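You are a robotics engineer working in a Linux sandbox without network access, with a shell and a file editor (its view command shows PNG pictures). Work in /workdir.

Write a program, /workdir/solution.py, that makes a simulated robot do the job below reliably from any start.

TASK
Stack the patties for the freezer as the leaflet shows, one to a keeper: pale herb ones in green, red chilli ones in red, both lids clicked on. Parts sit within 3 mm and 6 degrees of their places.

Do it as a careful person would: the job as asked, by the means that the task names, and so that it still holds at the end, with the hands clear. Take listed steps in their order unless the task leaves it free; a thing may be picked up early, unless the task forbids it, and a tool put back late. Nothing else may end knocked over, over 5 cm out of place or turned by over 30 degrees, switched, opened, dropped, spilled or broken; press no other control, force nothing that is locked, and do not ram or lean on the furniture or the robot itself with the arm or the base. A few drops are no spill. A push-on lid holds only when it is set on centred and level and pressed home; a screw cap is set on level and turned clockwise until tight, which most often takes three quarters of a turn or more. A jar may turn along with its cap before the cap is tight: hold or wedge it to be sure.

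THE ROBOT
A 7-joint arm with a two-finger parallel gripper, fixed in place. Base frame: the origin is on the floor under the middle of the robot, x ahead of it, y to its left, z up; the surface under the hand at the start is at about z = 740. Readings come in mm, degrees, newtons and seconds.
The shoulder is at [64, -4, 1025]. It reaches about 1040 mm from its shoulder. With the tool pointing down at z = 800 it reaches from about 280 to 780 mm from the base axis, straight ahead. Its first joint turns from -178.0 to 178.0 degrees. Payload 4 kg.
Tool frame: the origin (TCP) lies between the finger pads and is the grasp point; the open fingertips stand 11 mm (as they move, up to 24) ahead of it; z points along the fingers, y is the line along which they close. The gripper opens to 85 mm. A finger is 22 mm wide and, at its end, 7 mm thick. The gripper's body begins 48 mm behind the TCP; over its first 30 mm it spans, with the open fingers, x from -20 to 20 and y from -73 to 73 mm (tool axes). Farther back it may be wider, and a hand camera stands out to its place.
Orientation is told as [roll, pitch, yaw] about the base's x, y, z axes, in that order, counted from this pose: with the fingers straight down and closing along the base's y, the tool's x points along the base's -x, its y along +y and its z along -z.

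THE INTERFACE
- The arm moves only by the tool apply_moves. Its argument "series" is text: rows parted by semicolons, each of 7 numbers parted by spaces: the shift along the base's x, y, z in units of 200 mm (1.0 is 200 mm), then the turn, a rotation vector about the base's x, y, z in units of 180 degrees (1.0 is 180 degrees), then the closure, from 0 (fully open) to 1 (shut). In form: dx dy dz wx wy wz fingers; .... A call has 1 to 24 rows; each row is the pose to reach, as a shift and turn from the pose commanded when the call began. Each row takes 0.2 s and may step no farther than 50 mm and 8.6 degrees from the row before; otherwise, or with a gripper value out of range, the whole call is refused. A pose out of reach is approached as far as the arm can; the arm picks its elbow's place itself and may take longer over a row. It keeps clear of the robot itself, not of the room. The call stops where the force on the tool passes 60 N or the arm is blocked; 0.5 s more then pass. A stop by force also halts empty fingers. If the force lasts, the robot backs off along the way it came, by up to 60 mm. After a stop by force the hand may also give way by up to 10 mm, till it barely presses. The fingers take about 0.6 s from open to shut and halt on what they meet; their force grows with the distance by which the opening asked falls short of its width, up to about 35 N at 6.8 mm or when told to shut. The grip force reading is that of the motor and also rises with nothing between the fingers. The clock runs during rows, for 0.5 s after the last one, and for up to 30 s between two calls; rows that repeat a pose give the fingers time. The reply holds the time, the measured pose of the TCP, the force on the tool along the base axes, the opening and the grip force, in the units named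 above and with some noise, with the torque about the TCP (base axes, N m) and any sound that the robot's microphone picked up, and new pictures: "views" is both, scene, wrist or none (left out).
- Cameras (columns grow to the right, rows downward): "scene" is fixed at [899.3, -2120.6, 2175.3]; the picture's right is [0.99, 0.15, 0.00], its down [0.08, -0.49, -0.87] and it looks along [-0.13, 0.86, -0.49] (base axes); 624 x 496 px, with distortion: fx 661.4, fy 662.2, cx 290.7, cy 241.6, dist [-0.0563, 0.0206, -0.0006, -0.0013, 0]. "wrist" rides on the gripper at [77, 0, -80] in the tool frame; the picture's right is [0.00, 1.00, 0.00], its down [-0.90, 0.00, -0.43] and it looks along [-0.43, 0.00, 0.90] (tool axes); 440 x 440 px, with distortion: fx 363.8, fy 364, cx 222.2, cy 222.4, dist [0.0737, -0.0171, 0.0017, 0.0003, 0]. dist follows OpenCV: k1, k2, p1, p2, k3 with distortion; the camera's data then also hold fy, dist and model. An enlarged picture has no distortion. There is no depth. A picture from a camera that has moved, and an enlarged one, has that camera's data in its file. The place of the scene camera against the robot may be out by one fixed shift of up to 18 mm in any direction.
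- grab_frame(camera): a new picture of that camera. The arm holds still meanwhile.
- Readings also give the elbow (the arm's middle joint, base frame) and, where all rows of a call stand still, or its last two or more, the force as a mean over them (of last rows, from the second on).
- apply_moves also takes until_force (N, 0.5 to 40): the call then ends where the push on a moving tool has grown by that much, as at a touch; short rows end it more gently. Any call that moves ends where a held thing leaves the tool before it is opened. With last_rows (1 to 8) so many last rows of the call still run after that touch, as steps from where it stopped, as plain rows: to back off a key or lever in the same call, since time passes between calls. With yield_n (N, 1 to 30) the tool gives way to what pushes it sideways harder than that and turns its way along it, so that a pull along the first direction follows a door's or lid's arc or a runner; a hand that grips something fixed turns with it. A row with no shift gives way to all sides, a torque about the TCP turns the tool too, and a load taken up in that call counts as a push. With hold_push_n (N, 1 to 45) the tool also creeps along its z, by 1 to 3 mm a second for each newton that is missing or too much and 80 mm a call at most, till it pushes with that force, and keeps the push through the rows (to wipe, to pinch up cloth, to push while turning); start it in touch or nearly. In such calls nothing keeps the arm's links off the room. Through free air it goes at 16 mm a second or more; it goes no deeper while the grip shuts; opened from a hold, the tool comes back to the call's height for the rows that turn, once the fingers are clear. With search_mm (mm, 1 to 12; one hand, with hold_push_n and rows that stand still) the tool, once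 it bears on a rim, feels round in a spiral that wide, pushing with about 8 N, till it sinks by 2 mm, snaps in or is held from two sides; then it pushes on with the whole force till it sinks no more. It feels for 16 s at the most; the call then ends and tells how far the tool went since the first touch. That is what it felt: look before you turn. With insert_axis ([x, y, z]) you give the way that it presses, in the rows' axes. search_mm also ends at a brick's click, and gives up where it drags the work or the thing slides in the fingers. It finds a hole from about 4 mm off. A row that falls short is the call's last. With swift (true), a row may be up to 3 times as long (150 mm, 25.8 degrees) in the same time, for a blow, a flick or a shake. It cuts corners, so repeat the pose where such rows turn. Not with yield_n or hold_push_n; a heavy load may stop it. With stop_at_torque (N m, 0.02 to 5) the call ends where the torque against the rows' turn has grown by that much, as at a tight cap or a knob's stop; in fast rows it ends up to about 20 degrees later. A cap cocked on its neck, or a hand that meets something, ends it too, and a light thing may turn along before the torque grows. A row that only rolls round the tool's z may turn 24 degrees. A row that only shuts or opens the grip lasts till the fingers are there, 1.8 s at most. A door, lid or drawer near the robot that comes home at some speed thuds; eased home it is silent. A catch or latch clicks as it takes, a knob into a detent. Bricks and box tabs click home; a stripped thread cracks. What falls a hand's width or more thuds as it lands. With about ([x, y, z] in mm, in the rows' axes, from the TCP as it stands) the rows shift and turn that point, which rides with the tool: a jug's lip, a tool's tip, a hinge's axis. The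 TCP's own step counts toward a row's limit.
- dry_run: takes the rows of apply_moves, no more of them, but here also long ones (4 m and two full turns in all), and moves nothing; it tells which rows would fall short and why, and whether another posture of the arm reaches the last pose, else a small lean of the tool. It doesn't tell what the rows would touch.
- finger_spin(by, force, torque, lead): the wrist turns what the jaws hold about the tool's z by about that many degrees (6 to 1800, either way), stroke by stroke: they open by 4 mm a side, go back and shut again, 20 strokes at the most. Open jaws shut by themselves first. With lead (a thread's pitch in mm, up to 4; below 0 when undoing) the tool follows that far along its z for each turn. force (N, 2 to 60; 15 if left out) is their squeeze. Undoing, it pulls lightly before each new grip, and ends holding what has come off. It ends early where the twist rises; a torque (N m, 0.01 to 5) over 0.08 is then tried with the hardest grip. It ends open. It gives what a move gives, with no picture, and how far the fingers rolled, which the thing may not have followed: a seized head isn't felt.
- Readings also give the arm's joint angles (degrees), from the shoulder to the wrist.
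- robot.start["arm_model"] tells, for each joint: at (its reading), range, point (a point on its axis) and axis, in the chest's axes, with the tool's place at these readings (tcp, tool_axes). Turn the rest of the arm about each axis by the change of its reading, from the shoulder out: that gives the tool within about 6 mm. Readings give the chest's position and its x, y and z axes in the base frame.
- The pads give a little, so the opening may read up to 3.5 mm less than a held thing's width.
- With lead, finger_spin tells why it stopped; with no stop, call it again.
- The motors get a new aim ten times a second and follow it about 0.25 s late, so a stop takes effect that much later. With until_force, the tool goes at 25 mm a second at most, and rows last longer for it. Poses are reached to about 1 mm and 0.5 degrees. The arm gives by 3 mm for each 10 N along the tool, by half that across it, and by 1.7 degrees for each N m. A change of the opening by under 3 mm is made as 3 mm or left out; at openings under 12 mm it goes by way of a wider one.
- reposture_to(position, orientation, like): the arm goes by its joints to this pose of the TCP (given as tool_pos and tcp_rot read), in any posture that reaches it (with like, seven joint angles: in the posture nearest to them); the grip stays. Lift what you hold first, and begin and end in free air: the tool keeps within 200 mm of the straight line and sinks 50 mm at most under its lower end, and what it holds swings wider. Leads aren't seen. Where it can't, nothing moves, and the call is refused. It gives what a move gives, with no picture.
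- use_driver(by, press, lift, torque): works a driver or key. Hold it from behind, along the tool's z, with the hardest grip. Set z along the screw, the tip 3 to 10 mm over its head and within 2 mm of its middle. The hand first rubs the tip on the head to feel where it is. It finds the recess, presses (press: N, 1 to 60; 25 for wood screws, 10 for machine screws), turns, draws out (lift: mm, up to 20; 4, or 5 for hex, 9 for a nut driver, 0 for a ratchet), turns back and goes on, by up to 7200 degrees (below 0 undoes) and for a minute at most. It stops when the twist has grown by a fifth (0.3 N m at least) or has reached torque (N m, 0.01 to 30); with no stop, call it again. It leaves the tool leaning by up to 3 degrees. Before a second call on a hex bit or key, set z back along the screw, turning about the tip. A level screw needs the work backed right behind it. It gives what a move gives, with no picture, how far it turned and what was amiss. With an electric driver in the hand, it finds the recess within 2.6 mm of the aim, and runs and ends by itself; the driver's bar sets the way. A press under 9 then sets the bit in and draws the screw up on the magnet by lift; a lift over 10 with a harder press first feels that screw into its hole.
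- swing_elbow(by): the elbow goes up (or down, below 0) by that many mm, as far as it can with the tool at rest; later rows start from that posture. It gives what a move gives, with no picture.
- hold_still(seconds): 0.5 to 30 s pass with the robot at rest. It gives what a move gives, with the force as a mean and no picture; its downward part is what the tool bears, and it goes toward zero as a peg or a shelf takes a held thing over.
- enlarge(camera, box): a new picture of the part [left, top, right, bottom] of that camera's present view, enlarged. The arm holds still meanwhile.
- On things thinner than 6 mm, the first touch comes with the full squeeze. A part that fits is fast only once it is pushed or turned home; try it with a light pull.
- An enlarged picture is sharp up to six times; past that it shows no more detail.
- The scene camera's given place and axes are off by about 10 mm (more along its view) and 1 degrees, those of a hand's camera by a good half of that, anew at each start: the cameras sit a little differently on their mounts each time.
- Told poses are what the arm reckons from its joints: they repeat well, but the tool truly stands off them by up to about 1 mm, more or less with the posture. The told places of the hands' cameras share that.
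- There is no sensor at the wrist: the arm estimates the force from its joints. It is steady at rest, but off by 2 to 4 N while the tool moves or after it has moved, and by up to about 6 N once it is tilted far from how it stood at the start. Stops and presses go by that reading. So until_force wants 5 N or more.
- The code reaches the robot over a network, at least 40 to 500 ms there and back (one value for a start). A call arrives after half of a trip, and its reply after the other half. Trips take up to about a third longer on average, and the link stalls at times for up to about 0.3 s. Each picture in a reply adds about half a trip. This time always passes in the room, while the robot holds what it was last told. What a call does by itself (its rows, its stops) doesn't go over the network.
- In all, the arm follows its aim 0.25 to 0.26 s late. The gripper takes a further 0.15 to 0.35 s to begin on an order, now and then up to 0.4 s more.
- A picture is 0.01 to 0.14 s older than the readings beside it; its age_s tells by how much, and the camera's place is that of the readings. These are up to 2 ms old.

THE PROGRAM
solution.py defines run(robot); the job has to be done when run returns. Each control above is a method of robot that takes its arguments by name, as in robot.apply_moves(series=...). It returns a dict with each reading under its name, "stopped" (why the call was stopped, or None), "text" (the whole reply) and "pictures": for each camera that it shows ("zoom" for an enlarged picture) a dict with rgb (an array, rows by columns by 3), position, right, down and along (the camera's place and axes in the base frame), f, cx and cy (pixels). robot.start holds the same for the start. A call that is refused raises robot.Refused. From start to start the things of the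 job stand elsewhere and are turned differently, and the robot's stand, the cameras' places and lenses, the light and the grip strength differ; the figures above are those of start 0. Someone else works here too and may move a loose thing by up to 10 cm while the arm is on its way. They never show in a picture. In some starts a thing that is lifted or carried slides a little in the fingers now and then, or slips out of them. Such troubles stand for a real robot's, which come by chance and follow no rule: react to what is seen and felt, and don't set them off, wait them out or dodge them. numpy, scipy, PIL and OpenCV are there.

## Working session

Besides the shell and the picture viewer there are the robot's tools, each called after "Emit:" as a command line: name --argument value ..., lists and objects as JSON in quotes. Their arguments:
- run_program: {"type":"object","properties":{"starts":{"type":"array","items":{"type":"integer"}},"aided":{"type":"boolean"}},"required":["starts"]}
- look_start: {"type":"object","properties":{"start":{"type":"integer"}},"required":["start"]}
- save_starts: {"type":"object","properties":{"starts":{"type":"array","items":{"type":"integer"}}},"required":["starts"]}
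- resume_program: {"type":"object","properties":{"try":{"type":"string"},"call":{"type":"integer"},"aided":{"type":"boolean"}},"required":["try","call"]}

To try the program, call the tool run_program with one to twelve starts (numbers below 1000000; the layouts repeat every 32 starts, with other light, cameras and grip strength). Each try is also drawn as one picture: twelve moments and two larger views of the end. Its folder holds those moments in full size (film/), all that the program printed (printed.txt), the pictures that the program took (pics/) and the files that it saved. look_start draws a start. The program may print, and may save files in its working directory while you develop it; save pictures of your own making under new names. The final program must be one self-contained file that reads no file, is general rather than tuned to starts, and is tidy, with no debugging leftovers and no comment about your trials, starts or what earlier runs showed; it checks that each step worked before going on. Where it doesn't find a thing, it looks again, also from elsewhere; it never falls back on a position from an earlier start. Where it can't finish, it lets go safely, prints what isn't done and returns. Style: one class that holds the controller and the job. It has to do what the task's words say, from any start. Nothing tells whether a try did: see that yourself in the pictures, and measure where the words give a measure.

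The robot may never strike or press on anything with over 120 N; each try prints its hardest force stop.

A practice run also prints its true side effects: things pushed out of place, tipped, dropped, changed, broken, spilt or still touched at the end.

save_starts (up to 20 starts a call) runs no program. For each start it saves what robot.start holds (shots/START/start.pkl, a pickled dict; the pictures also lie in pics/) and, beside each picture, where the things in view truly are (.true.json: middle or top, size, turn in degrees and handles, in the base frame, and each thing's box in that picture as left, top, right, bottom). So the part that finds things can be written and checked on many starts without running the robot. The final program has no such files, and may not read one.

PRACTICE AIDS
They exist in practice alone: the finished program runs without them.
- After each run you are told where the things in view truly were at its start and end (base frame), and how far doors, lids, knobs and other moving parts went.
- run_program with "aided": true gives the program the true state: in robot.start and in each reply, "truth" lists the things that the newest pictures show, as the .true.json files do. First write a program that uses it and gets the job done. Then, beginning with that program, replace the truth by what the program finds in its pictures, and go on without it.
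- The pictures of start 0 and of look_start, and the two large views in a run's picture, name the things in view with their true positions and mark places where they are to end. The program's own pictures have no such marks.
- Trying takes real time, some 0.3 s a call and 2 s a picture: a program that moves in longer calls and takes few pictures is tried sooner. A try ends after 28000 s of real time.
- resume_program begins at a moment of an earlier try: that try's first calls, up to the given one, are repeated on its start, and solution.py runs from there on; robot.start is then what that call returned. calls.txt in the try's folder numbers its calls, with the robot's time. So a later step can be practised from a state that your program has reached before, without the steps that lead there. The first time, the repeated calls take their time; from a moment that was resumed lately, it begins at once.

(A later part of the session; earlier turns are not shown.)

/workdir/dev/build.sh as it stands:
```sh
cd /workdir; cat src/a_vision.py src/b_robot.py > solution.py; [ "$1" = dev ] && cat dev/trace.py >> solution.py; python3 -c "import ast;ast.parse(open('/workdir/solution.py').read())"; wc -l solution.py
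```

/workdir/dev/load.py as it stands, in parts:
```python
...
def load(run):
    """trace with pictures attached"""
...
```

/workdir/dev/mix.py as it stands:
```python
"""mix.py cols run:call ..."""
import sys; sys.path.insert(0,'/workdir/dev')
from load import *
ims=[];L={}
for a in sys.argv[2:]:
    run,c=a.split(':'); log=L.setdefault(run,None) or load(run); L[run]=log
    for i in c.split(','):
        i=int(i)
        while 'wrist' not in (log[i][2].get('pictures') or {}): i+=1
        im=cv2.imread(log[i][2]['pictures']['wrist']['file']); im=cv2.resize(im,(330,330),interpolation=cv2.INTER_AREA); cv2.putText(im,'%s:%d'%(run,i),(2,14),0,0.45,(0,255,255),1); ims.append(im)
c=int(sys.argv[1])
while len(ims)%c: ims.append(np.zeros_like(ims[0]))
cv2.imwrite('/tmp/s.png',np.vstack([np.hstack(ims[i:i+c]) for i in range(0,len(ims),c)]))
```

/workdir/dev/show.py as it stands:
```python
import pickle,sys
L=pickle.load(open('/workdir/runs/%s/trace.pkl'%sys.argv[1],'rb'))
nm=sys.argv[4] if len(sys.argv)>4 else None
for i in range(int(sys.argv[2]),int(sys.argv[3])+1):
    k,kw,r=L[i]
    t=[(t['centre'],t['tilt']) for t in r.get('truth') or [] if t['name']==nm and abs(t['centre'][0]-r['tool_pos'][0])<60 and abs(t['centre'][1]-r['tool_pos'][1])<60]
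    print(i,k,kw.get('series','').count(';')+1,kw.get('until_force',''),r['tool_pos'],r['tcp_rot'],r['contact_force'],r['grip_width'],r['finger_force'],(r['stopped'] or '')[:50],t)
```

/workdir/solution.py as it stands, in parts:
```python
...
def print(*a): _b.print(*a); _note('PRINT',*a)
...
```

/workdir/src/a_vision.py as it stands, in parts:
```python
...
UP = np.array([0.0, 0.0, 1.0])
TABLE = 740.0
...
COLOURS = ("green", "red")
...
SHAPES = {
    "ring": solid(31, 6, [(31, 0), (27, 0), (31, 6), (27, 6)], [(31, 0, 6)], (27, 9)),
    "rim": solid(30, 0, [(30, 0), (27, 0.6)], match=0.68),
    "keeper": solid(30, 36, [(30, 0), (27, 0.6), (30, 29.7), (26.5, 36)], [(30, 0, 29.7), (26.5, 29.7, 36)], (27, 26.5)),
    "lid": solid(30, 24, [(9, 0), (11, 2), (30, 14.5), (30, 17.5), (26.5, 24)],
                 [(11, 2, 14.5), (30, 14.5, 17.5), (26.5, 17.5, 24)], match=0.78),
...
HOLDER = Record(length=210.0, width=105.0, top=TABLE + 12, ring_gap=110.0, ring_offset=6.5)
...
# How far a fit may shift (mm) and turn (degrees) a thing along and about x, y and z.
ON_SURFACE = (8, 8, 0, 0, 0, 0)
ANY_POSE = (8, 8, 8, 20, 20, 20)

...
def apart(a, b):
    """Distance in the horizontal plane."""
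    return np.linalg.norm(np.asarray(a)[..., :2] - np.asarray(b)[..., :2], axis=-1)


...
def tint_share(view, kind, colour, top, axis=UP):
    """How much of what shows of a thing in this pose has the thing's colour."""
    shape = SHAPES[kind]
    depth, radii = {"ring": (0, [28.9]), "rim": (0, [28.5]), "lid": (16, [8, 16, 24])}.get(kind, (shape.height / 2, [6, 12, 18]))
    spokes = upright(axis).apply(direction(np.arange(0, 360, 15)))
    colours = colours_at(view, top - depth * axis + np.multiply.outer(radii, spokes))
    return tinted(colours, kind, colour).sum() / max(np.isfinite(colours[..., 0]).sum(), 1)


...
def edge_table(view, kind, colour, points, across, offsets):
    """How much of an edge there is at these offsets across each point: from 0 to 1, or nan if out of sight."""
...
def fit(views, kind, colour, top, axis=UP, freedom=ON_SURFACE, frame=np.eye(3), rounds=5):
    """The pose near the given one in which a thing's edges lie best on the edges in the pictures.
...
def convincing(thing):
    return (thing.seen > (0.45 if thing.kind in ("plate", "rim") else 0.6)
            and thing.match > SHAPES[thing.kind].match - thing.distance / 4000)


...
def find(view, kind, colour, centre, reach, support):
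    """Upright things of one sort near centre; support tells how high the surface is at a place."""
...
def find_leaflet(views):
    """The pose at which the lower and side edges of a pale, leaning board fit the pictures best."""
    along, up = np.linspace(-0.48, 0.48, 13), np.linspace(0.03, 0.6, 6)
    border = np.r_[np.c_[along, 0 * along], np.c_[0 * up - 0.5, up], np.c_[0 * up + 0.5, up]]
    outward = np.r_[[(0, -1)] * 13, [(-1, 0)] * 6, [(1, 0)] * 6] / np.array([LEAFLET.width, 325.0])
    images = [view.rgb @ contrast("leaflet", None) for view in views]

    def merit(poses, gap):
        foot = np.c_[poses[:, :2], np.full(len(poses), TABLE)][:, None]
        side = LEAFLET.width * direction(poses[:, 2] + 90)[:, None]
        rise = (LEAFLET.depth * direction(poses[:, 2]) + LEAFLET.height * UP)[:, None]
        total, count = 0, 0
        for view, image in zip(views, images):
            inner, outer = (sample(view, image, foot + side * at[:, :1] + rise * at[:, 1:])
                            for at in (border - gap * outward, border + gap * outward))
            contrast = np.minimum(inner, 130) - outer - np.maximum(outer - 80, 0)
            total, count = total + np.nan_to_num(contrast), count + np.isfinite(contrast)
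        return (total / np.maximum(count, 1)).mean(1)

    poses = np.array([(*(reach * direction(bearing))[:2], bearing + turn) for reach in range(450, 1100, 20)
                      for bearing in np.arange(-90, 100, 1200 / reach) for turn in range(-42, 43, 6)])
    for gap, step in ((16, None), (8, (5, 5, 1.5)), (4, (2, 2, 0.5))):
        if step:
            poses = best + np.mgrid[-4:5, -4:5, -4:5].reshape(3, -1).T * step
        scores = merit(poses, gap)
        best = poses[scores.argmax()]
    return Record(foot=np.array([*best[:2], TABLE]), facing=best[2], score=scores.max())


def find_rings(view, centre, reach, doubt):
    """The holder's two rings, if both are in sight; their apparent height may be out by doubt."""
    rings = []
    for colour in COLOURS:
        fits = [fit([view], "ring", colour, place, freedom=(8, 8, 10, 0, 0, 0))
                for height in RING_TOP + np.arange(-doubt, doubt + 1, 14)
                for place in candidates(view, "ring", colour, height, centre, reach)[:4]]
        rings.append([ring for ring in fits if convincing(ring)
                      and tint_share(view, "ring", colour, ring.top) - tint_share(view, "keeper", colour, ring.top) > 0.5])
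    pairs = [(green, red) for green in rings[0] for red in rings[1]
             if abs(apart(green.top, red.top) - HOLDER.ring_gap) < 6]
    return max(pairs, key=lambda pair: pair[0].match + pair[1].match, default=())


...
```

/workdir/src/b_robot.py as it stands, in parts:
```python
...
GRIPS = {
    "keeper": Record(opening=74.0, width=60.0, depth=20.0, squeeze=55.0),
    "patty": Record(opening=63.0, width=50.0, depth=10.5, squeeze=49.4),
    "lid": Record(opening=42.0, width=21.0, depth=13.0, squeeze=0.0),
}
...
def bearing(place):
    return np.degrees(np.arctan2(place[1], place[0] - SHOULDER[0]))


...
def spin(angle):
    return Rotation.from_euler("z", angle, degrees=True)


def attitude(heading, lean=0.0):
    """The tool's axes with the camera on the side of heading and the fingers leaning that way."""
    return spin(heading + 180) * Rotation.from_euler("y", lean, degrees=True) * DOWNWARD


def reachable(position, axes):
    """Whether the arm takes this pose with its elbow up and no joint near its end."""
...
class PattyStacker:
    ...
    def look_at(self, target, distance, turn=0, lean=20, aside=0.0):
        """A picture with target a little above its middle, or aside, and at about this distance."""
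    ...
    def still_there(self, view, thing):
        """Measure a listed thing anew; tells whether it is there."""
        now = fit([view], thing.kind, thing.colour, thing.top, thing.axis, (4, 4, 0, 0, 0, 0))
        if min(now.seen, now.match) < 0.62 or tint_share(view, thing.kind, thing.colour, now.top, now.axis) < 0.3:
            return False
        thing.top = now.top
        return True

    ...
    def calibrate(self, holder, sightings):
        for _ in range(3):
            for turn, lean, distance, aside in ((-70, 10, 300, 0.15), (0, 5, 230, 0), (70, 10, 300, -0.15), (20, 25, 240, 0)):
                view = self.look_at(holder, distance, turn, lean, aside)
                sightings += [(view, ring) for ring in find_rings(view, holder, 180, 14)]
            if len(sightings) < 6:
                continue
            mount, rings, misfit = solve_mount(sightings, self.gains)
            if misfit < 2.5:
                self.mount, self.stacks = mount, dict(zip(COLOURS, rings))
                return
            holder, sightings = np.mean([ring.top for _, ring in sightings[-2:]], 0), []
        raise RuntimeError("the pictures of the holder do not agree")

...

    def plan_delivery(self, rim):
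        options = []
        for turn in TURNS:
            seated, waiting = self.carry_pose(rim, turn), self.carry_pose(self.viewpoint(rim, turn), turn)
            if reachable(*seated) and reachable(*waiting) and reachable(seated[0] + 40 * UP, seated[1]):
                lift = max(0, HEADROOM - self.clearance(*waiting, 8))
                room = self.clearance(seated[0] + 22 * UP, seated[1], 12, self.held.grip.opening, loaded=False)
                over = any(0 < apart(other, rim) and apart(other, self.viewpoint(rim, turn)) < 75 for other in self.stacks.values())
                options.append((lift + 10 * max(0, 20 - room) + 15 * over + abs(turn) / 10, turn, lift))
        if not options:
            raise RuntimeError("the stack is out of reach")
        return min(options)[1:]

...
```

```bash
cd /workdir/dev && python3 show.py 036_start106 143 152 "herb patty"; awk '$1>=140 && $1<=158' ../runs/036_start106/notes.txt | cut -c1-200;  OMP_NUM_THREADS=1 python3 mix.py 4 036_start106:146,148,149,150; cd ../runs; grep -h grip_softly 03[36]*/notes.txt | awk '{print $(NF-1), $NF}' | sort | uniq -c
```

```text
143 apply_moves 2  [611.3, 139.4, 794.1] [-0.1, -0.2, -165.8] [-0.8, -1.8, -0.3] 63.3 0.1  [([610.0, 139.0, 756.0], 3)]
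144 apply_moves 5 7 [611.2, 139.6, 775.8] [-0.1, -0.2, -165.8] [-1.9, -0.9, 0.8] 63.3 0.1  [([610.0, 139.0, 756.0], 3)]
145 apply_moves 1  [611.6, 139.9, 776.8] [-0.1, 0.2, -165.8] [-0.2, -0.2, 4.1] 50.1 1.3  [([610.0, 139.0, 755.0], 3)]
146 hold_still 1  [611.4, 139.8, 776.5] [-0.1, 0.1, -165.8] [-0.3, -0.2, 4.2] 50.1 1.8  [([610.0, 139.0, 755.0], 2)]
147 apply_moves 3  [611.3, 139.8, 776.5] [-0.1, 0.1, -165.8] [-0.5, -0.3, 4.2] 50.1 1.7  [([610.0, 139.0, 755.0], 2)]
148 apply_moves 3  [610.9, 139.3, 801.5] [-0.1, 0.1, -165.8] [-1.0, 0.6, 0.9] 50.1 1.5  [([610.0, 139.0, 780.0], 2)]
149 apply_moves 16  [417.0, -103.3, 869.2] [-0.2, 0.1, 163.6] [-2.1, 0.1, 0.8] 50.1 1.7  [([416.0, -103.0, 848.0], 2)]
150 apply_moves 6  [476.5, -120.7, 866.4] [0.1, 0.1, 163.5] [-0.8, -0.6, -0.2] 49.2 0.0 stopped in row 4: the held thing left the tool; th [([477.0, -120.0, 770.0], 0)]
151 apply_moves 1  [476.6, -120.5, 866.5] [0.2, 0.2, 163.5] [-1.4, 0.2, -0.8] 63.3 0.1  [([477.0, -120.0, 770.0], 0)]
152 apply_moves 7  [476.2, -120.2, 1120.2] [0.2, 0.3, 163.6] [0.6, -0.5, 0.8] 63.3 0.2  [([477.0, -120.0, 770.0], 0)]
 140 t  313 plan_grasp (<green patty [609.8, 139.0, 765.6] tilt0 m1.00 s1.00>) -> (0,0) 
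 144 t  322 approach <green patty [610.8, 139.1, 765.6] tilt0 m1.00 s1.00> err [0.8, 0.1, 0.1] tilt 0/3
 146 t  325 grip_softly () -> None asked 49.40 f1.8
 148 t  328 check_held (<>) -> False w50.1 f1.5 err [1.0, -0.9, 1.1] tilt 0/2
 148 t  328 pick (patty,green) -> True 
 148 t  328 plan_delivery ([475.7, -121.5, 818.0]) -> (0,0) 
 149 t  332 check_held (<>) -> False w50.1 f1.7 err [0.5, -1.4, 0.8] tilt 0/2
 149 t  332 sight_rim (<>,green,50) -> 0.12 
 150 t  334 EVENT stopped in row 4: the held thing left the tool; the commanded pose is now the measured one [] [476.5, -120.7, 866.4] [-0.8, -0.6, -0.2]
 150 t  334 PRINT herb patty: it slipped out of the fingers
 153 t  339 UNWIND [476.2, -120.2, 1120.2] [-11, 16, 8, 74, -2, 90, 2] [-16, 12, 1, 80, 0, 89, 1] [141.1, -27.9, 1436.9]
 153 t  339 clear_hand () -> None 
 154 t  342 in_place (<>,patty,green) -> False 
 155 t  346 in_place (<>,patty,green) -> False 
 156 t  350 in_place (<>,patty,green) -> False 
 156 t  350 arrived (patty,green) -> False 
 157 t  354 search ('patty', 'green') calls 1 <green patty [369.7, 250.3, 759.0] tilt0 m1.00 s1.00> <green patty [409.7, -47.5, 759.0] tilt0 m1.00 s1.00>
 158 t  358 plan_grasp (<green patty [410.3, -47.8, 759.0] tilt0 m1.00 s1.00>) -> (-34,0) 
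      1 47.65 f0.8
      1 47.90 f0.4
      1 48.15 f1.4
      1 48.65 f0.9
      1 49.15 f1.3
      1 49.40 f0.3
      2 49.40 f0.5
      2 49.40 f0.6
      4 49.40 f0.7
      2 49.40 f0.8
      2 49.40 f0.9
     11 49.40 f1.0
      9 49.40 f1.1
     11 49.40 f1.2
     11 49.40 f1.3
      3 49.40 f1.4
      5 49.40 f1.5
      2 49.40 f1.6
      7 49.40 f1.7
      9 49.40 f1.8
      6 49.40 f1.9
      2 49.40 f2.0
      1 49.40 f2.1
      2 49.40 f2.2
```

View /tmp/s.png

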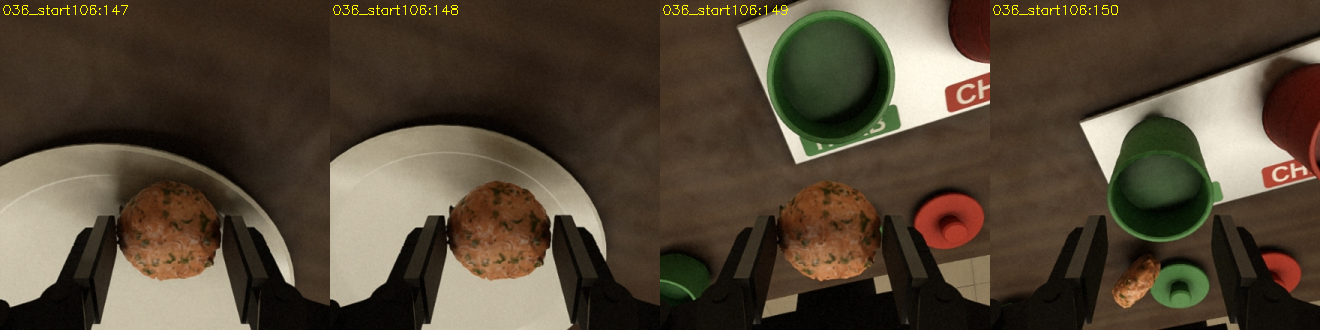

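```bash
cd /workdir && sh dev/build.sh && (python3 -m pyflakes solution.py 2>&1 | head); python3 - <<'E'
import ast,re
s=open('/workdir/solution.py').read(); t=ast.parse(s)
names=[n.name for n in ast.walk(t) if isinstance(n,(ast.FunctionDef,ast.ClassDef))]+[a.asname or a.name for n in ast.walk(t) if isinstance(n,(ast.Import,ast.ImportFrom)) for a in n.names]
names+=[x.id for n in t.body if isinstance(n,ast.Assign) for tg in n.targets for x in ast.walk(tg) if isinstance(x,ast.Name)]
print('unused',[n for n in names if len(re.findall(r'\b%s\b'%n,s))<2])
for i,l in enumerate(s.split('\n'),1):
    if len(l)>120: print(i,len(l),l)
E
```

```text
1216 solution.py
python3.13: No module named pyflakes
unused ['run', '__init__']
33 121     "keeper": solid(30, 36, [(30, 0), (27, 0.6), (30, 29.7), (26.5, 36)], [(30, 0, 29.7), (26.5, 29.7, 36)], (27, 26.5)),
36 125     "patty": solid(25.5, 19, [(23, 2), (24.6, 7), (24.6, 12), (23, 17)], [(23, 2, 17), (24.6, 7, 12)], rough=1.0, match=0.8),
157 121         return meaty & (r > 4.3) & (r - g > 0.53) if colour == "red" else meaty & (r > 4.85) & (abs(r - g - 0.36) < 0.17)
172 129     depth, radii = {"ring": (0, [28.9]), "rim": (0, [28.5]), "lid": (16, [8, 16, 24])}.get(kind, (shape.height / 2, [6, 12, 18]))
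237 125         moves = chance.uniform(-1, 1, (1200, 6)) * np.clip(scale * np.array([6, 6, 6, 12, 12, 12]), scale * freedom, freedom)
243 121         table = np.concatenate([edge_table(view, kind, colour, *edges, offsets) for view, edges in zip(views, contours)])
320 122     grid = view.origin * [1, 1, 0] + np.moveaxis(np.mgrid[-400:400:4, -400:400:4, :1], 0, -1)[:, :, 0] + (TABLE + 15) * UP
407 123                       and tint_share(view, "ring", colour, ring.top) - tint_share(view, "keeper", colour, ring.top) > 0.5])
425 125         return np.concatenate([x[:7] / [8, 8, 15, 0.6, 0.6, 0.6, 0.4], [(apart(*centres) - HOLDER.ring_gap) / 0.1]] + errors)
434 126         sightings = [(view, fit([view], "ring", ring.colour, centres[COLOURS.index(ring.colour)], freedom=(4, 4, 0, 0, 0, 0)))
597 121             steps += [(start + (position - start) * share, Rotation.from_rotvec(turn * share, degrees=True) * start_axes)
645 125         attitudes = [spin(angle) * leaning(share) for angle, share in zip(angles + np.interp(shares, [0, 1], turns), shares)]
659 134             over = self.held and any(apart(path, rim).min() < 55 for colour, rim in self.stacks.items() if colour != self.held.colour)
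755 128         seen = [thing for kind in GRIPS for colour in COLOURS for thing in find(view, kind, colour, centre, reach, self.support)
805 126             for turn, lean, distance, aside in ((-70, 10, 300, 0.15), (0, 5, 230, 0), (70, 10, 300, -0.15), (20, 25, 240, 0)):
831 121             places = sorted(places + [self.mishap * [1, 1, 0] + TABLE * UP], key=lambda place: apart(place, self.mishap))
856 121         return -15 < lean < 45 and any(reachable(rim + 85 * UP, attitude(bearing(rim) + turn, lean)) for turn in (0, 51))
1000 132                 over = any(0 < apart(other, rim) and apart(other, self.viewpoint(rim, turn)) < 75 for other in self.stacks.values())
1145 124             return (convincing(edge) and apart(patty.top, edge.top) < 4 and tint_share(view, "rim", colour, edge.top) > 0.85
1148 130         found, askew = (fit([view], kind, colour, top, UP, freedom) for freedom in ((2.5, 2.5, 1.5, 0, 0, 0), (4, 4, 6, 8, 8, 0)))
```

```bash
cd /workdir && python3 - <<'E'
def edit(p,pairs):
    s=open(p).read()
    for a,b in pairs:
        assert s.count(a)==1,a
        s=s.replace(a,b)
    open(p,'w').write(s)
edit('src/a_vision.py',[
('''(26.5, 36)], [(30, 0, 29.7), (26.5, 29.7, 36)], (27, 26.5)),''','''(26.5, 36)],
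                    [(30, 0, 29.7), (26.5, 29.7, 36)], (27, 26.5)),'''),
('''(23, 17)], [(23, 2, 17), (24.6, 7, 12)], rough=1.0, match=0.8),''','''(23, 17)],
                   [(23, 2, 17), (24.6, 7, 12)], rough=1.0, match=0.8),'''),
('''        return meaty & (r > 4.3) & (r - g > 0.53) if colour == "red" else meaty & (r > 4.85) & (abs(r - g - 0.36) < 0.17)
''','''        return meaty & ((r > 4.3) & (r - g > 0.53) if colour == "red" else (r > 4.85) & (abs(r - g - 0.36) < 0.17))
'''),
('''    shape = SHAPES[kind]
    depth, radii = {"ring": (0, [28.9]), "rim": (0, [28.5]), "lid": (16, [8, 16, 24])}.get(kind, (shape.height / 2, [6, 12, 18]))
''','''    probes = {"ring": (0, [28.9]), "rim": (0, [28.5]), "lid": (16, [8, 16, 24])}
    depth, radii = probes.get(kind, (SHAPES[kind].height / 2, [6, 12, 18]))
'''),
('''        moves = chance.uniform(-1, 1, (1200, 6)) * np.clip(scale * np.array([6, 6, 6, 12, 12, 12]), scale * freedom, freedom)
''','''        spread = np.clip(scale * np.array([6, 6, 6, 12, 12, 12]), scale * freedom, freedom)
        moves = chance.uniform(-1, 1, (1200, 6)) * spread
'''),
('''        table = np.concatenate([edge_table(view, kind, colour, *edges, offsets) for view, edges in zip(views, contours)])
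''','''        table = np.concatenate([edge_table(view, kind, colour, *edges, offsets)
                                for view, edges in zip(views, contours)])
'''),
('''    grid = view.origin * [1, 1, 0] + np.moveaxis(np.mgrid[-400:400:4, -400:400:4, :1], 0, -1)[:, :, 0] + (TABLE + 15) * UP
''','''    grid = np.moveaxis(np.mgrid[-400:400:4, -400:400:4, :1], 0, -1)[:, :, 0] + [*view.origin[:2], TABLE + 15]
'''),
('''        rings.append([ring for ring in fits if convincing(ring)
                      and tint_share(view, "ring", colour, ring.top) - tint_share(view, "keeper", colour, ring.top) > 0.5])
''','''        rings.append([ring for ring in filter(convincing, fits)
                      if tint_share(view, "ring", colour, ring.top) > tint_share(view, "keeper", colour, ring.top) + 0.5])
'''.replace('''                      if tint_share(view, "ring", colour, ring.top) > tint_share(view, "keeper", colour, ring.top) + 0.5])''','''                      if tint_share(view, "ring", colour, ring.top)
                      > tint_share(view, "keeper", colour, ring.top) + 0.5])''')),
('''        return np.concatenate([x[:7] / [8, 8, 15, 0.6, 0.6, 0.6, 0.4], [(apart(*centres) - HOLDER.ring_gap) / 0.1]] + errors)
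''','''        priors = [x[:7] / [8, 8, 15, 0.6, 0.6, 0.6, 0.4], [(apart(*centres) - HOLDER.ring_gap) / 0.1]]
        return np.concatenate(priors + errors)
'''),
('''        sightings = [(view, fit([view], "ring", ring.colour, centres[COLOURS.index(ring.colour)], freedom=(4, 4, 0, 0, 0, 0)))
                     for view, ring in sightings]
''','''        sightings = [(view, fit([view], "ring", ring.colour, centres[COLOURS.index(ring.colour)], freedom=NEARBY))
                     for view, ring in sightings]
'''),
('''ON_SURFACE = (8, 8, 0, 0, 0, 0)
''','''NEARBY = (4, 4, 0, 0, 0, 0)
ON_SURFACE = (8, 8, 0, 0, 0, 0)
'''),
('''            contrast = np.minimum(inner, 130) - outer - np.maximum(outer - 80, 0)
            total, count = total + np.nan_to_num(contrast), count + np.isfinite(contrast)
''','''            jump = np.minimum(inner, 130) - outer - np.maximum(outer - 80, 0)
            total, count = total + np.nan_to_num(jump), count + np.isfinite(jump)
'''),
('''    for gap, step in ((16, None), (8, (5, 5, 1.5)), (4, (2, 2, 0.5))):
        if step:
            poses = best + np.mgrid[-4:5, -4:5, -4:5].reshape(3, -1).T * step
        scores = merit(poses, gap)
        best = poses[scores.argmax()]
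    return Record(foot=np.array([*best[:2], TABLE]), facing=best[2], score=scores.max())
''','''    best = poses[merit(poses, 16).argmax()]
    for gap, step in ((8, (5, 5, 1.5)), (4, (2, 2, 0.5))):
        poses = best + np.mgrid[-4:5, -4:5, -4:5].reshape(3, -1).T * step
        best = poses[merit(poses, gap).argmax()]
    return Record(foot=np.array([*best[:2], TABLE]), facing=best[2])
'''),
])
edit('src/b_robot.py',[
('''            steps += [(start + (position - start) * share, Rotation.from_rotvec(turn * share, degrees=True) * start_axes)
''','''            steps += [(start + (position - start) * share,
                       Rotation.from_rotvec(turn * share, degrees=True) * start_axes)
'''),
('''        attitudes = [spin(angle) * leaning(share) for angle, share in zip(angles + np.interp(shares, [0, 1], turns), shares)]
''','''        headings = angles + np.interp(shares, [0, 1], turns)
        attitudes = [spin(heading) * leaning(share) for heading, share in zip(headings, shares)]
'''),
('''            over = self.held and any(apart(path, rim).min() < 55 for colour, rim in self.stacks.items() if colour != self.held.colour)
''','''            over = self.held and any(apart(path, rim).min() < 55
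                                     for colour, rim in self.stacks.items() if colour != self.held.colour)
'''),
('''        seen = [thing for kind in GRIPS for colour in COLOURS for thing in find(view, kind, colour, centre, reach, self.support)
''','''        seen = [thing for kind in GRIPS for colour in COLOURS
                for thing in find(view, kind, colour, centre, reach, self.support)
'''),
('''        for _ in range(3):
            for turn, lean, distance, aside in ((-70, 10, 300, 0.15), (0, 5, 230, 0), (70, 10, 300, -0.15), (20, 25, 240, 0)):
                view = self.look_at(holder, distance, turn, lean, aside)
''','''        """Look at the rings from several sides and work out how the camera sits on its mount."""
        for _ in range(3):
            for viewpoint in ((300, -70, 10, 0.15), (230, 0, 5), (300, 70, 10, -0.15), (240, 20, 25)):
                view = self.look_at(holder, *viewpoint)
'''),
('''            places = sorted(places + [self.mishap * [1, 1, 0] + TABLE * UP], key=lambda place: apart(place, self.mishap))
''','''            places = sorted(places + [np.array([*self.mishap[:2], TABLE])], key=lambda place: apart(place, self.mishap))
'''),
('''        return -15 < lean < 45 and any(reachable(rim + 85 * UP, attitude(bearing(rim) + turn, lean)) for turn in (0, 51))
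''','''        return -15 < lean < 45 and any(reachable(rim + 85 * UP, attitude(bearing(rim) + turn, lean))
                                       for turn in (0, 51))
'''),
('''                over = any(0 < apart(other, rim) and apart(other, self.viewpoint(rim, turn)) < 75 for other in self.stacks.values())
''','''                over = any(0 < apart(other, rim) and apart(other, self.viewpoint(rim, turn)) < 75
                           for other in self.stacks.values())
'''),
('''            return (convincing(edge) and apart(patty.top, edge.top) < 4 and tint_share(view, "rim", colour, edge.top) > 0.85
                    and tint_share(view, kind, colour, patty.top) > 0.4)
''','''            rim_free = convincing(edge) and tint_share(view, "rim", colour, edge.top) > 0.85
            return rim_free and apart(patty.top, edge.top) < 4 and tint_share(view, kind, colour, patty.top) > 0.4
'''),
('''        found, askew = (fit([view], kind, colour, top, UP, freedom) for freedom in ((2.5, 2.5, 1.5, 0, 0, 0), (4, 4, 6, 8, 8, 0)))
''','''        found = fit([view], kind, colour, top, freedom=(2.5, 2.5, 1.5, 0, 0, 0))
        askew = fit([view], kind, colour, top, freedom=(4, 4, 6, 8, 8, 0))
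'''),
('''thing.top, thing.axis, (4, 4, 0, 0, 0, 0))''','''thing.top, thing.axis, NEARBY)'''),
('''    def plan_delivery(self, rim):
''','''    def plan_delivery(self, rim):
        """The hand's turn at the stack that leaves most room, and the extra height needed to wait there."""
'''),
])
E
sed -i 's/leaflet %s %.0f %.0f.%(_fmt(s.leaflet.foot),s.leaflet.facing,s.leaflet.score)/leaflet %s %.0f'"'"'%(_fmt(s.leaflet.foot),s.leaflet.facing)/' dev/trace.py; grep -n leaflet dev/trace.py | cut -c1-200
sh dev/build.sh && awk 'length>120{print FILENAME": "FNR": "length}' solution.py; grep -n "\.score" solution.py | grep -i leaflet; python3 -c "import solution"; grep -n "#" solution.py | cut -c1-150; grep -n "open(\|pickle\|truth" solution.py
```

```text
74:_wrap('survey',lambda s:' '.join(_fmt(t) for t in s.plates+s.things)+' leaflet %s %.0f'%(_fmt(s.leaflet.foot),s.leaflet.facing)+_fmt(s.gains))
1231 solution.py
18:TABLE_RGB = np.array([84.0, 62.0, 44.0])  # pictures are balanced so that the table looks like this
45:# How far a fit may shift (mm) and turn (degrees) a thing along and about x, y and z.
94:# ---------------------------------------------------------------- pictures
181:# ---------------------------------------------------------------- fitting shapes to pictures
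200:    behind = -30 if kind == "patty" else 1  # a patty is rounded: only its silhouette shows
366:# ---------------------------------------------------------------- the leaflet and the camera's mount
453:# ---------------------------------------------------------------- the hand and the arm
456:UPPER_ARM, FOREARM, HAND_LENGTH = 421.0, 314.0, 312.0  # the last from the wrist to the TCP
457:DOWNWARD = Rotation.from_matrix(np.diag([-1.0, 1.0, -1.0]))  # the tool's axes at zero roll, pitch and yaw
459:HEADROOM = 18.0  # under a travelling hand; a load may slide down in the fingers
461:            + [(670, angle) for angle in range(-77, 100, 22)])  # radius and bearing, to look for the holder from
462:TURNS = (0, 17, -17, 34, -34, 51, -51, 68, -68, 85, -85)  # of the hand about the vertical, from facing outward
463:LEANS = np.arange(-30, 69, 2)  # of the fingers, from straight down toward the camera's side
464:OVERTURNED = 45  # a thing that slants more is stood up before it is used
466:# opening: to go round the thing; width: between the pads; depth: how far down they hold it.
472:NESTING = 6.0  # how deep a keeper's foot or a lid's plug goes into the rim below
473:PATTY_DEPTH = 8.0  # how far a patty's top lies under its keeper's rim
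562:        self.stacks = {}  # by colour: the middle of the uppermost rim
565:        self.things = []  # loose keepers, patties and lids
566:        self.spots = []  # places that are known to be on the table
567:        self.mishap = None  # where the hand was when something last went wrong
568:        self.held = None  # the thing in the hand, its pose in the tool's frame
569:        self.snapped = False  # whether the lid last taken has been heard to click
571:    # ------------------------------------------------------------ moving
677:    # ------------------------------------------------------------ what stands where
726:    # ------------------------------------------------------------ looking
862:    # ------------------------------------------------------------ picking up
913:            for force in (7, 11):  # in some postures the arm's own friction reads as a light touch
972:        tolerated = 4 if kind == "lid" else OVERTURNED  # the fingers do not level a lid by its knob
993:    # ------------------------------------------------------------ setting down
1151:    # ------------------------------------------------------------ the job
```

Emit:
run_program --starts '[16,17,18,19,20,21]'

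```text
start 16: the program ran to its end; ended at 591 s after 325 calls; force stops 0; side effects: none; picture: runs/037_start16/film.png
truly, at the start (base frame, mm): keeper holder middle [493.0, -50.0, 749.0], turned -90.0 degrees; green keeper middle [311.0, 124.0, 758.0], turned -26.0 degrees; herb patty middle [627.0, 64.0, 749.0], turned 161.0 degrees; green keeper middle [322.0, 241.0, 758.0], turned 40.0 degrees; herb patty middle [631.0, 334.0, 749.0], turned -71.0 degrees; green keeper middle [478.0, 436.0, 758.0], turned 86.0 degrees; herb patty middle [424.0, 187.0, 755.0], turned -14.0 degrees; red keeper middle [333.0, -301.0, 758.0], turned 11.0 degrees; chilli patty middle [381.0, -495.0, 749.0], turned -136.0 degrees; red keeper middle [369.0, -101.0, 758.0], turned 56.0 degrees; chilli patty middle [374.0, -392.0, 749.0], turned -180.0 degrees; red keeper middle [365.0, -204.0, 758.0], turned 151.0 degrees; chilli patty middle [502.0, -483.0, 749.0], turned -158.0 degrees; green lid middle [359.0, 5.0, 752.0], turned 37.0 degrees; red lid middle [609.0, -120.0, 752.0], turned 109.0 degrees; patty plate middle [530.0, -310.0, 747.0], turned 90.0 degrees
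truly, at the end (base frame, mm): keeper holder middle [493.0, -50.0, 749.0], turned -90.0 degrees; green keeper middle [500.0, 6.0, 770.0], turned -55.0 degrees; green keeper middle [501.0, 6.0, 800.0], turned -2.0 degrees; green keeper middle [501.0, 6.0, 830.0], turned 41.0 degrees; red keeper middle [501.0, -104.0, 830.0], turned 47.0 degrees; red keeper middle [500.0, -104.0, 770.0], turned 61.0 degrees; red keeper middle [501.0, -105.0, 800.0], turned 171.0 degrees; green lid middle [501.0, 6.0, 854.0], turned 71.0 degrees; red lid middle [501.0, -104.0, 854.0], turned -179.0 degrees; patty plate middle [530.0, -310.0, 747.0], turned 90.0 degrees
Both stacks are filled and closed.

start 17: the program ran to its end; ended at 643 s after 268 calls; force stops 0; side effects: none; picture: runs/037_start17/film.png
truly, at the start (base frame, mm): keeper holder middle [514.0, 423.0, 749.0], turned 160.0 degrees; green keeper middle [234.0, 391.0, 758.0], turned 119.0 degrees; herb patty middle [294.0, 635.0, 754.0], turned 37.0 degrees; green keeper middle [127.0, 494.0, 758.0], turned 142.0 degrees; herb patty middle [245.0, 567.0, 755.0], turned 140.0 degrees; green keeper middle [198.0, 749.0, 758.0], turned -104.0 degrees; herb patty middle [429.0, 633.0, 749.0], turned -113.0 degrees; red keeper middle [450.0, 169.0, 758.0], turned -166.0 degrees; chilli patty middle [838.0, 218.0, 749.0], turned 163.0 degrees; red keeper middle [535.0, 82.0, 758.0], turned 179.0 degrees; chilli patty middle [752.0, 78.0, 749.0], turned -150.0 degrees; red keeper middle [665.0, -34.0, 758.0], turned 160.0 degrees; chilli patty middle [621.0, 209.0, 754.0], turned -42.0 degrees; green lid middle [338.0, 367.0, 752.0], turned 148.0 degrees; red lid middle [414.0, 274.0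, 752.0], turned 48.0 degrees; patty plate middle [665.0, 236.0, 747.0], turned 132.0 degrees
truly, at the end (base frame, mm): keeper holder middle [514.0, 423.0, 749.0], turned 160.0 degrees; green keeper middle [563.0, 397.0, 770.0], turned 94.0 degrees; green keeper middle [564.0, 396.0, 800.0], turned 98.0 degrees; green keeper middle [564.0, 396.0, 830.0], turned -147.0 degrees; red keeper middle [460.0, 435.0, 770.0], turned -143.0 degrees; red keeper middle [461.0, 435.0, 800.0], turned -144.0 degrees; red keeper middle [461.0, 434.0, 830.0], turned -150.0 degrees; green lid middle [564.0, 396.0, 854.0], turned 116.0 degrees; red lid middle [461.0, 434.0, 854.0], turned 57.0 degrees
Both stacks are filled and closed.

start 18: the program ran to its end; ended at 544 s after 265 calls; force stops 0; side effects: none; picture: runs/037_start18/film.png
truly, at the start (base frame, mm): keeper holder middle [473.0, 308.0, 749.0], turned -130.0 degrees; green keeper middle [378.0, 418.0, 758.0], turned 123.0 degrees; herb patty middle [198.0, 540.0, 754.0], turned 136.0 degrees; green keeper middle [110.0, 447.0, 758.0], turned 10.0 degrees; herb patty middle [141.0, 634.0, 749.0], turned -39.0 degrees; green keeper middle [47.0, 512.0, 758.0], turned 51.0 degrees; herb patty middle [284.0, 563.0, 754.0], turned 115.0 degrees; red keeper middle [393.0, 153.0, 758.0], turned -154.0 degrees; chilli patty middle [443.0, 17.0, 749.0], turned 8.0 degrees; red keeper middle [501.0, 103.0, 758.0], turned 120.0 degrees; chilli patty middle [666.0, 316.0, 749.0], turned 44.0 degrees; red keeper middle [610.0, -4.0, 758.0], turned 19.0 degrees; chilli patty middle [719.0, 14.0, 749.0], turned -112.0 degrees; green lid middle [278.0, 374.0, 752.0], turned -112.0 degrees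; red lid middle [293.0, 242.0, 752.0], turned -3.0 degrees; patty plate middle [629.0, 191.0, 747.0], turned 135.0 degrees
truly, at the end (base frame, mm): keeper holder middle [473.0, 308.0, 749.0], turned -130.0 degrees; green keeper middle [514.0, 345.0, 770.0], turned 74.0 degrees; green keeper middle [514.0, 345.0, 830.0], turned -60.0 degrees; green keeper middle [514.0, 345.0, 800.0], turned -35.0 degrees; red keeper middle [443.0, 261.0, 770.0], turned -144.0 degrees; red keeper middle [442.0, 261.0, 800.0], turned 141.0 degrees; red keeper middle [443.0, 261.0, 830.0], turned 53.0 degrees; green lid middle [514.0, 345.0, 854.0], turned -169.0 degrees; red lid middle [443.0, 261.0, 854.0], turned -14.0 degrees; patty plate middle [629.0, 191.0, 747.0], turned 135.0 degrees
Both stacks are filled and closed.

start 19: the program ran to its end; ended at 629 s after 262 calls; force stops 0; side effects: none; picture: runs/037_start19/film.png
truly, at the start (base frame, mm): keeper holder middle [518.0, 423.0, 749.0], turned -44.0 degrees; green keeper middle [292.0, 390.0, 758.0], turned -5.0 degrees; herb patty middle [420.0, 603.0, 755.0], turned 138.0 degrees; green keeper middle [227.0, 466.0, 758.0], turned -61.0 degrees; herb patty middle [618.0, 521.0, 749.0], turned -155.0 degrees; green keeper middle [150.0, 637.0, 758.0], turned 110.0 degrees; herb patty middle [404.0, 729.0, 749.0], turned 113.0 degrees; red keeper middle [529.0, 111.0, 758.0], turned -56.0 degrees; chilli patty middle [711.0, 254.0, 754.0], turned -61.0 degrees; red keeper middle [761.0, 23.0, 758.0], turned 108.0 degrees; chilli patty middle [747.0, 408.0, 749.0], turned -71.0 degrees; red keeper middle [589.0, 173.0, 758.0], turned -141.0 degrees; chilli patty middle [666.0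, 64.0, 749.0], turned -20.0 degrees; green lid middle [386.0, 335.0, 752.0], turned -92.0 degrees; red lid middle [491.0, 289.0, 752.0], turned -34.0 degrees; patty plate middle [722.0, 260.0, 747.0], turned 128.0 degrees
truly, at the end (base frame, mm): keeper holder middle [518.0, 423.0, 749.0], turned -44.0 degrees; green keeper middle [483.0, 467.0, 770.0], turned -15.0 degrees; green keeper middle [484.0, 467.0, 800.0], turned -83.0 degrees; green keeper middle [485.0, 467.0, 830.0], turned 76.0 degrees; red keeper middle [564.0, 392.0, 800.0], turned -31.0 degrees; red keeper middle [564.0, 392.0, 830.0], turned 144.0 degrees; red keeper middle [563.0, 391.0, 770.0], turned -122.0 degrees; green lid middle [485.0, 467.0, 854.0], turned -91.0 degrees; red lid middle [564.0, 392.0, 854.0], turned -13.0 degrees
Both stacks are filled and closed.

start 20: the program ran to its end; ended at 539 s after 274 calls; force stops 0; side effects: none; picture: runs/037_start20/film.png
truly, at the start (base frame, mm): keeper holder middle [481.0, 344.0, 749.0], turned -39.0 degrees; green keeper middle [265.0, 339.0, 758.0], turned -49.0 degrees; herb patty middle [447.0, 692.0, 749.0], turned 47.0 degrees; green keeper middle [336.0, 274.0, 758.0], turned -68.0 degrees; herb patty middle [491.0, 503.0, 749.0], turned -8.0 degrees; green keeper middle [188.0, 664.0, 758.0], turned 147.0 degrees; herb patty middle [212.0, 426.0, 749.0], turned 124.0 degrees; red keeper middle [487.0, 176.0, 758.0], turned 41.0 degrees; chilli patty middle [392.0, 197.0, 749.0], turned -21.0 degrees; red keeper middle [824.0, 45.0, 758.0], turned -120.0 degrees; chilli patty middle [875.0, 218.0, 749.0], turned 146.0 degrees; red keeper middle [673.0, -46.0, 758.0], turned 168.0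 degrees; chilli patty middle [652.0, 175.0, 754.0], turned -16.0 degrees; green lid middle [612.0, 427.0, 752.0], turned -25.0 degrees; red lid middle [604.0, 53.0, 752.0], turned -142.0 degrees; patty plate middle [702.0, 183.0, 747.0], turned 136.0 degrees
truly, at the end (base frame, mm): keeper holder middle [481.0, 344.0, 749.0], turned -39.0 degrees; green keeper middle [444.0, 385.0, 800.0], turned -62.0 degrees; green keeper middle [444.0, 385.0, 770.0], turned -68.0 degrees; green keeper middle [444.0, 384.0, 830.0], turned 114.0 degrees; red keeper middle [529.0, 316.0, 770.0], turned 62.0 degrees; red keeper middle [529.0, 317.0, 830.0], turned -91.0 degrees; red keeper middle [529.0, 317.0, 800.0], turned -154.0 degrees; green lid middle [444.0, 384.0, 854.0], turned -18.0 degrees; red lid middle [529.0, 317.0, 854.0], turned -113.0 degrees
Both stacks are filled and closed.

start 21: the program ran to its end; ended at 618 s after 294 calls; force stops 0; side effects: none; picture: runs/037_start21/film.png
truly, at the start (base frame, mm): keeper holder middle [494.0, 42.0, 749.0], turned -91.0 degrees; green keeper middle [346.0, 197.0, 758.0], turned -83.0 degrees; herb patty middle [619.0, 88.0, 749.0], turned -144.0 degrees; green keeper middle [327.0, 316.0, 758.0], turned 95.0 degrees; herb patty middle [438.0, 477.0, 749.0], turned 90.0 degrees; green keeper middle [334.0, 516.0, 758.0], turned -39.0 degrees; herb patty middle [603.0, 263.0, 755.0], turned -53.0 degrees; red keeper middle [374.0, -103.0, 758.0], turned 69.0 degrees; chilli patty middle [499.0, -194.0, 754.0], turned 91.0 degrees; red keeper middle [394.0, -217.0, 758.0], turned -162.0 degrees; chilli patty middle [464.0, -324.0, 749.0], turned 90.0 degrees; red keeper middle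 [338.0, -359.0, 758.0], turned 118.0 degrees; chilli patty middle [673.0, -355.0, 749.0], turned 101.0 degrees; green lid middle [337.0, 109.0, 752.0], turned -103.0 degrees; red lid middle [339.0, -2.0, 752.0], turned -34.0 degrees; patty plate middle [551.0, 290.0, 747.0], turned 82.0 degrees
truly, at the end (base frame, mm): keeper holder middle [494.0, 42.0, 749.0], turned -91.0 degrees; green keeper middle [503.0, 98.0, 770.0], turned -106.0 degrees; green keeper middle [504.0, 98.0, 800.0], turned 57.0 degrees; green keeper middle [504.0, 98.0, 830.0], turned -91.0 degrees; red keeper middle [502.0, -12.0, 770.0], turned 86.0 degrees; red keeper middle [502.0, -12.0, 800.0], turned -130.0 degrees; red keeper middle [502.0, -12.0, 830.0], turned 169.0 degrees; green lid middle [504.0, 98.0, 854.0], turned -112.0 degrees; red lid middle [502.0, -12.0, 854.0], turned -35.0 degrees; patty plate middle [546.0, -181.0, 747.0], turned 91.0 degrees; leaflet middle [795.0, -28.0, 873.0], turned -88.0 degrees
green keeper: it slipped out of the fingers
Both stacks are filled and closed.
```

```bash
cd /workdir && head -c 1500 runs/037_start16/calls.txt; echo; sed -n 60,72p runs/037_start16/calls.txt | cut -c1-200; cat runs/037_start16/pics/030_wrist.json 2>/dev/null | head -c 600; ls runs/037_start16/pics | head -20 | tr '\n' ' '; ls runs/037_start16/film
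```

```text
1 1.4 s apply_moves
2 8.4 s reposture_to
3 9.1 s apply_moves
4 11.5 s apply_moves
5 14.8 s apply_moves
6 18.1 s apply_moves
7 21.4 s apply_moves
8 25.6 s apply_moves
9 28.2 s apply_moves
10 30.8 s apply_moves
11 37.5 s apply_moves
12 42.1 s apply_moves
13 46.8 s apply_moves
14 50.6 s apply_moves
15 68.2 s apply_moves
16 71.7 s apply_moves
17 72.9 s apply_moves
18 73.9 s apply_moves
19 76.0 s apply_moves
20 77.4 s apply_moves
21 78.5 s apply_moves
22 79.8 s apply_moves
23 82.9 s apply_moves
24 84.8 s apply_moves
25 85.9 s apply_moves
26 86.8 s apply_moves
27 90.2 s apply_moves
28 91.3 s apply_moves
29 92.6 s apply_moves
30 93.9 s apply_moves
31 97.0 s apply_moves
32 100.5 s apply_moves
33 101.8 s apply_moves
34 102.8 s apply_moves
35 104.8 s apply_moves
36 106.7 s apply_moves
37 107.8 s apply_moves
38 109.0 s apply_moves
39 111.4 s apply_moves
40 113.2 s apply_moves
41 114.3 s apply_moves
42 115.2 s apply_moves
43 118.2 s apply_moves
44 119.4 s apply_moves
45 120.8 s apply_moves
46 122.2 s apply_moves
47 125.3 s apply_moves
48 129.9 s apply_moves
49 131.1 s apply_moves
50 132.1 s apply_moves
51 133.7 s apply_moves
52 135.4 s apply_moves
53 136.5 s hold_still
54 137.6 s apply_moves
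55 138.8 s apply_moves
56 142.0 s apply_moves
57 143.8 s apply_moves
58 144.8 s apply_moves
59 145.8 s apply_moves
60 147.8 s apply_moves
61 148.9 s apply_moves
62 150.1 s apply_moves
63 151.5 s apply_moves
64 156.0 s apply_moves
65 159.7 s apply_moves
66 160.9 s apply_moves
67 161.9 s apply_moves
68
60 147.8 s apply_moves
61 148.9 s apply_moves
62 150.1 s apply_moves
63 151.5 s apply_moves
64 156.0 s apply_moves
65 159.7 s apply_moves
66 160.9 s apply_moves
67 161.9 s apply_moves
68 163.5 s apply_moves
69 164.6 s apply_moves
70 165.8 s hold_still
71 166.9 s apply_moves
72 168.2 s apply_moves
{"position": [380.8, 160.0, 879.9], "right": [0.4472, -0.8944, 0.0079], "down": [-0.8103, -0.4014, 0.4269], "along": [-0.3787, -0.1974, -0.9042], "f": 363.8, "cx": 222.2, "cy": 222.4, "fy": 364.0, "dist": [0.0737, -0.0171, 0.0017, 0.0003, 0], "model": "radial", "age_s": 0.112}000_scene.json 000_scene.png 000_wrist.json 000_wrist.png 005_wrist.json 005_wrist.png 006_wrist.json 006_wrist.png 008_wrist.json 008_wrist.png 009_wrist.json 009_wrist.png 011_wrist.json 011_wrist.png 012_wrist.json 012_wrist.png 014_wrist.json 014_wrist.png 015_wrist.json 015_wrist.png 00_0s.png
01_28s.png
02_74s.png
03_97s.png
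04_122s.png
05_156s.png
06_209s.png
07_258s.png
08_319s.png
09_399s.png
10_497s.png
11_591s.png
```

```bash
cd /workdir/dev && cat > verify.py <<'E'
"""one row per run: the picture taken after each release over a stack"""
import sys,glob,json,cv2,numpy as np
rows=[]
for d in sorted(glob.glob('/workdir/runs/%s_start*'%sys.argv[1]),key=lambda d:int(d.split('start')[1])):
    F=sorted(glob.glob(d+'/pics/*_wrist.json'),key=lambda f:int(f.split('/')[-1].split('_')[0])); J=[json.load(open(f)) for f in F]
    ims=[]
    for a,b,f in zip(J,J[1:],F[1:]):
        s=np.subtract(b['position'],a['position'])
        if np.hypot(*s[:2])<5 and 52<s[2]<72 and np.dot(a['along'],b['along'])>0.999:
            im=cv2.imread(f[:-4]+'png')[170:390,112:332]; ims.append(cv2.resize(np.clip(im*1.35,0,255).astype(np.uint8),(104,104),interpolation=cv2.INTER_AREA))
    print(d[14:],len(ims))
    ims=(ims+[np.zeros((104,104,3),np.uint8)]*16)[:16]; row=np.hstack(ims); cv2.putText(row,d.split('start')[1],(2,14),0,0.5,(0,255,255),1); rows.append(row)
cv2.imwrite('/tmp/s.png',np.vstack(rows))
E
python3 verify.py 037
```

```text
037_start16 14
037_start17 14
037_start18 14
037_start19 14
037_start20 14
037_start21 14
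```

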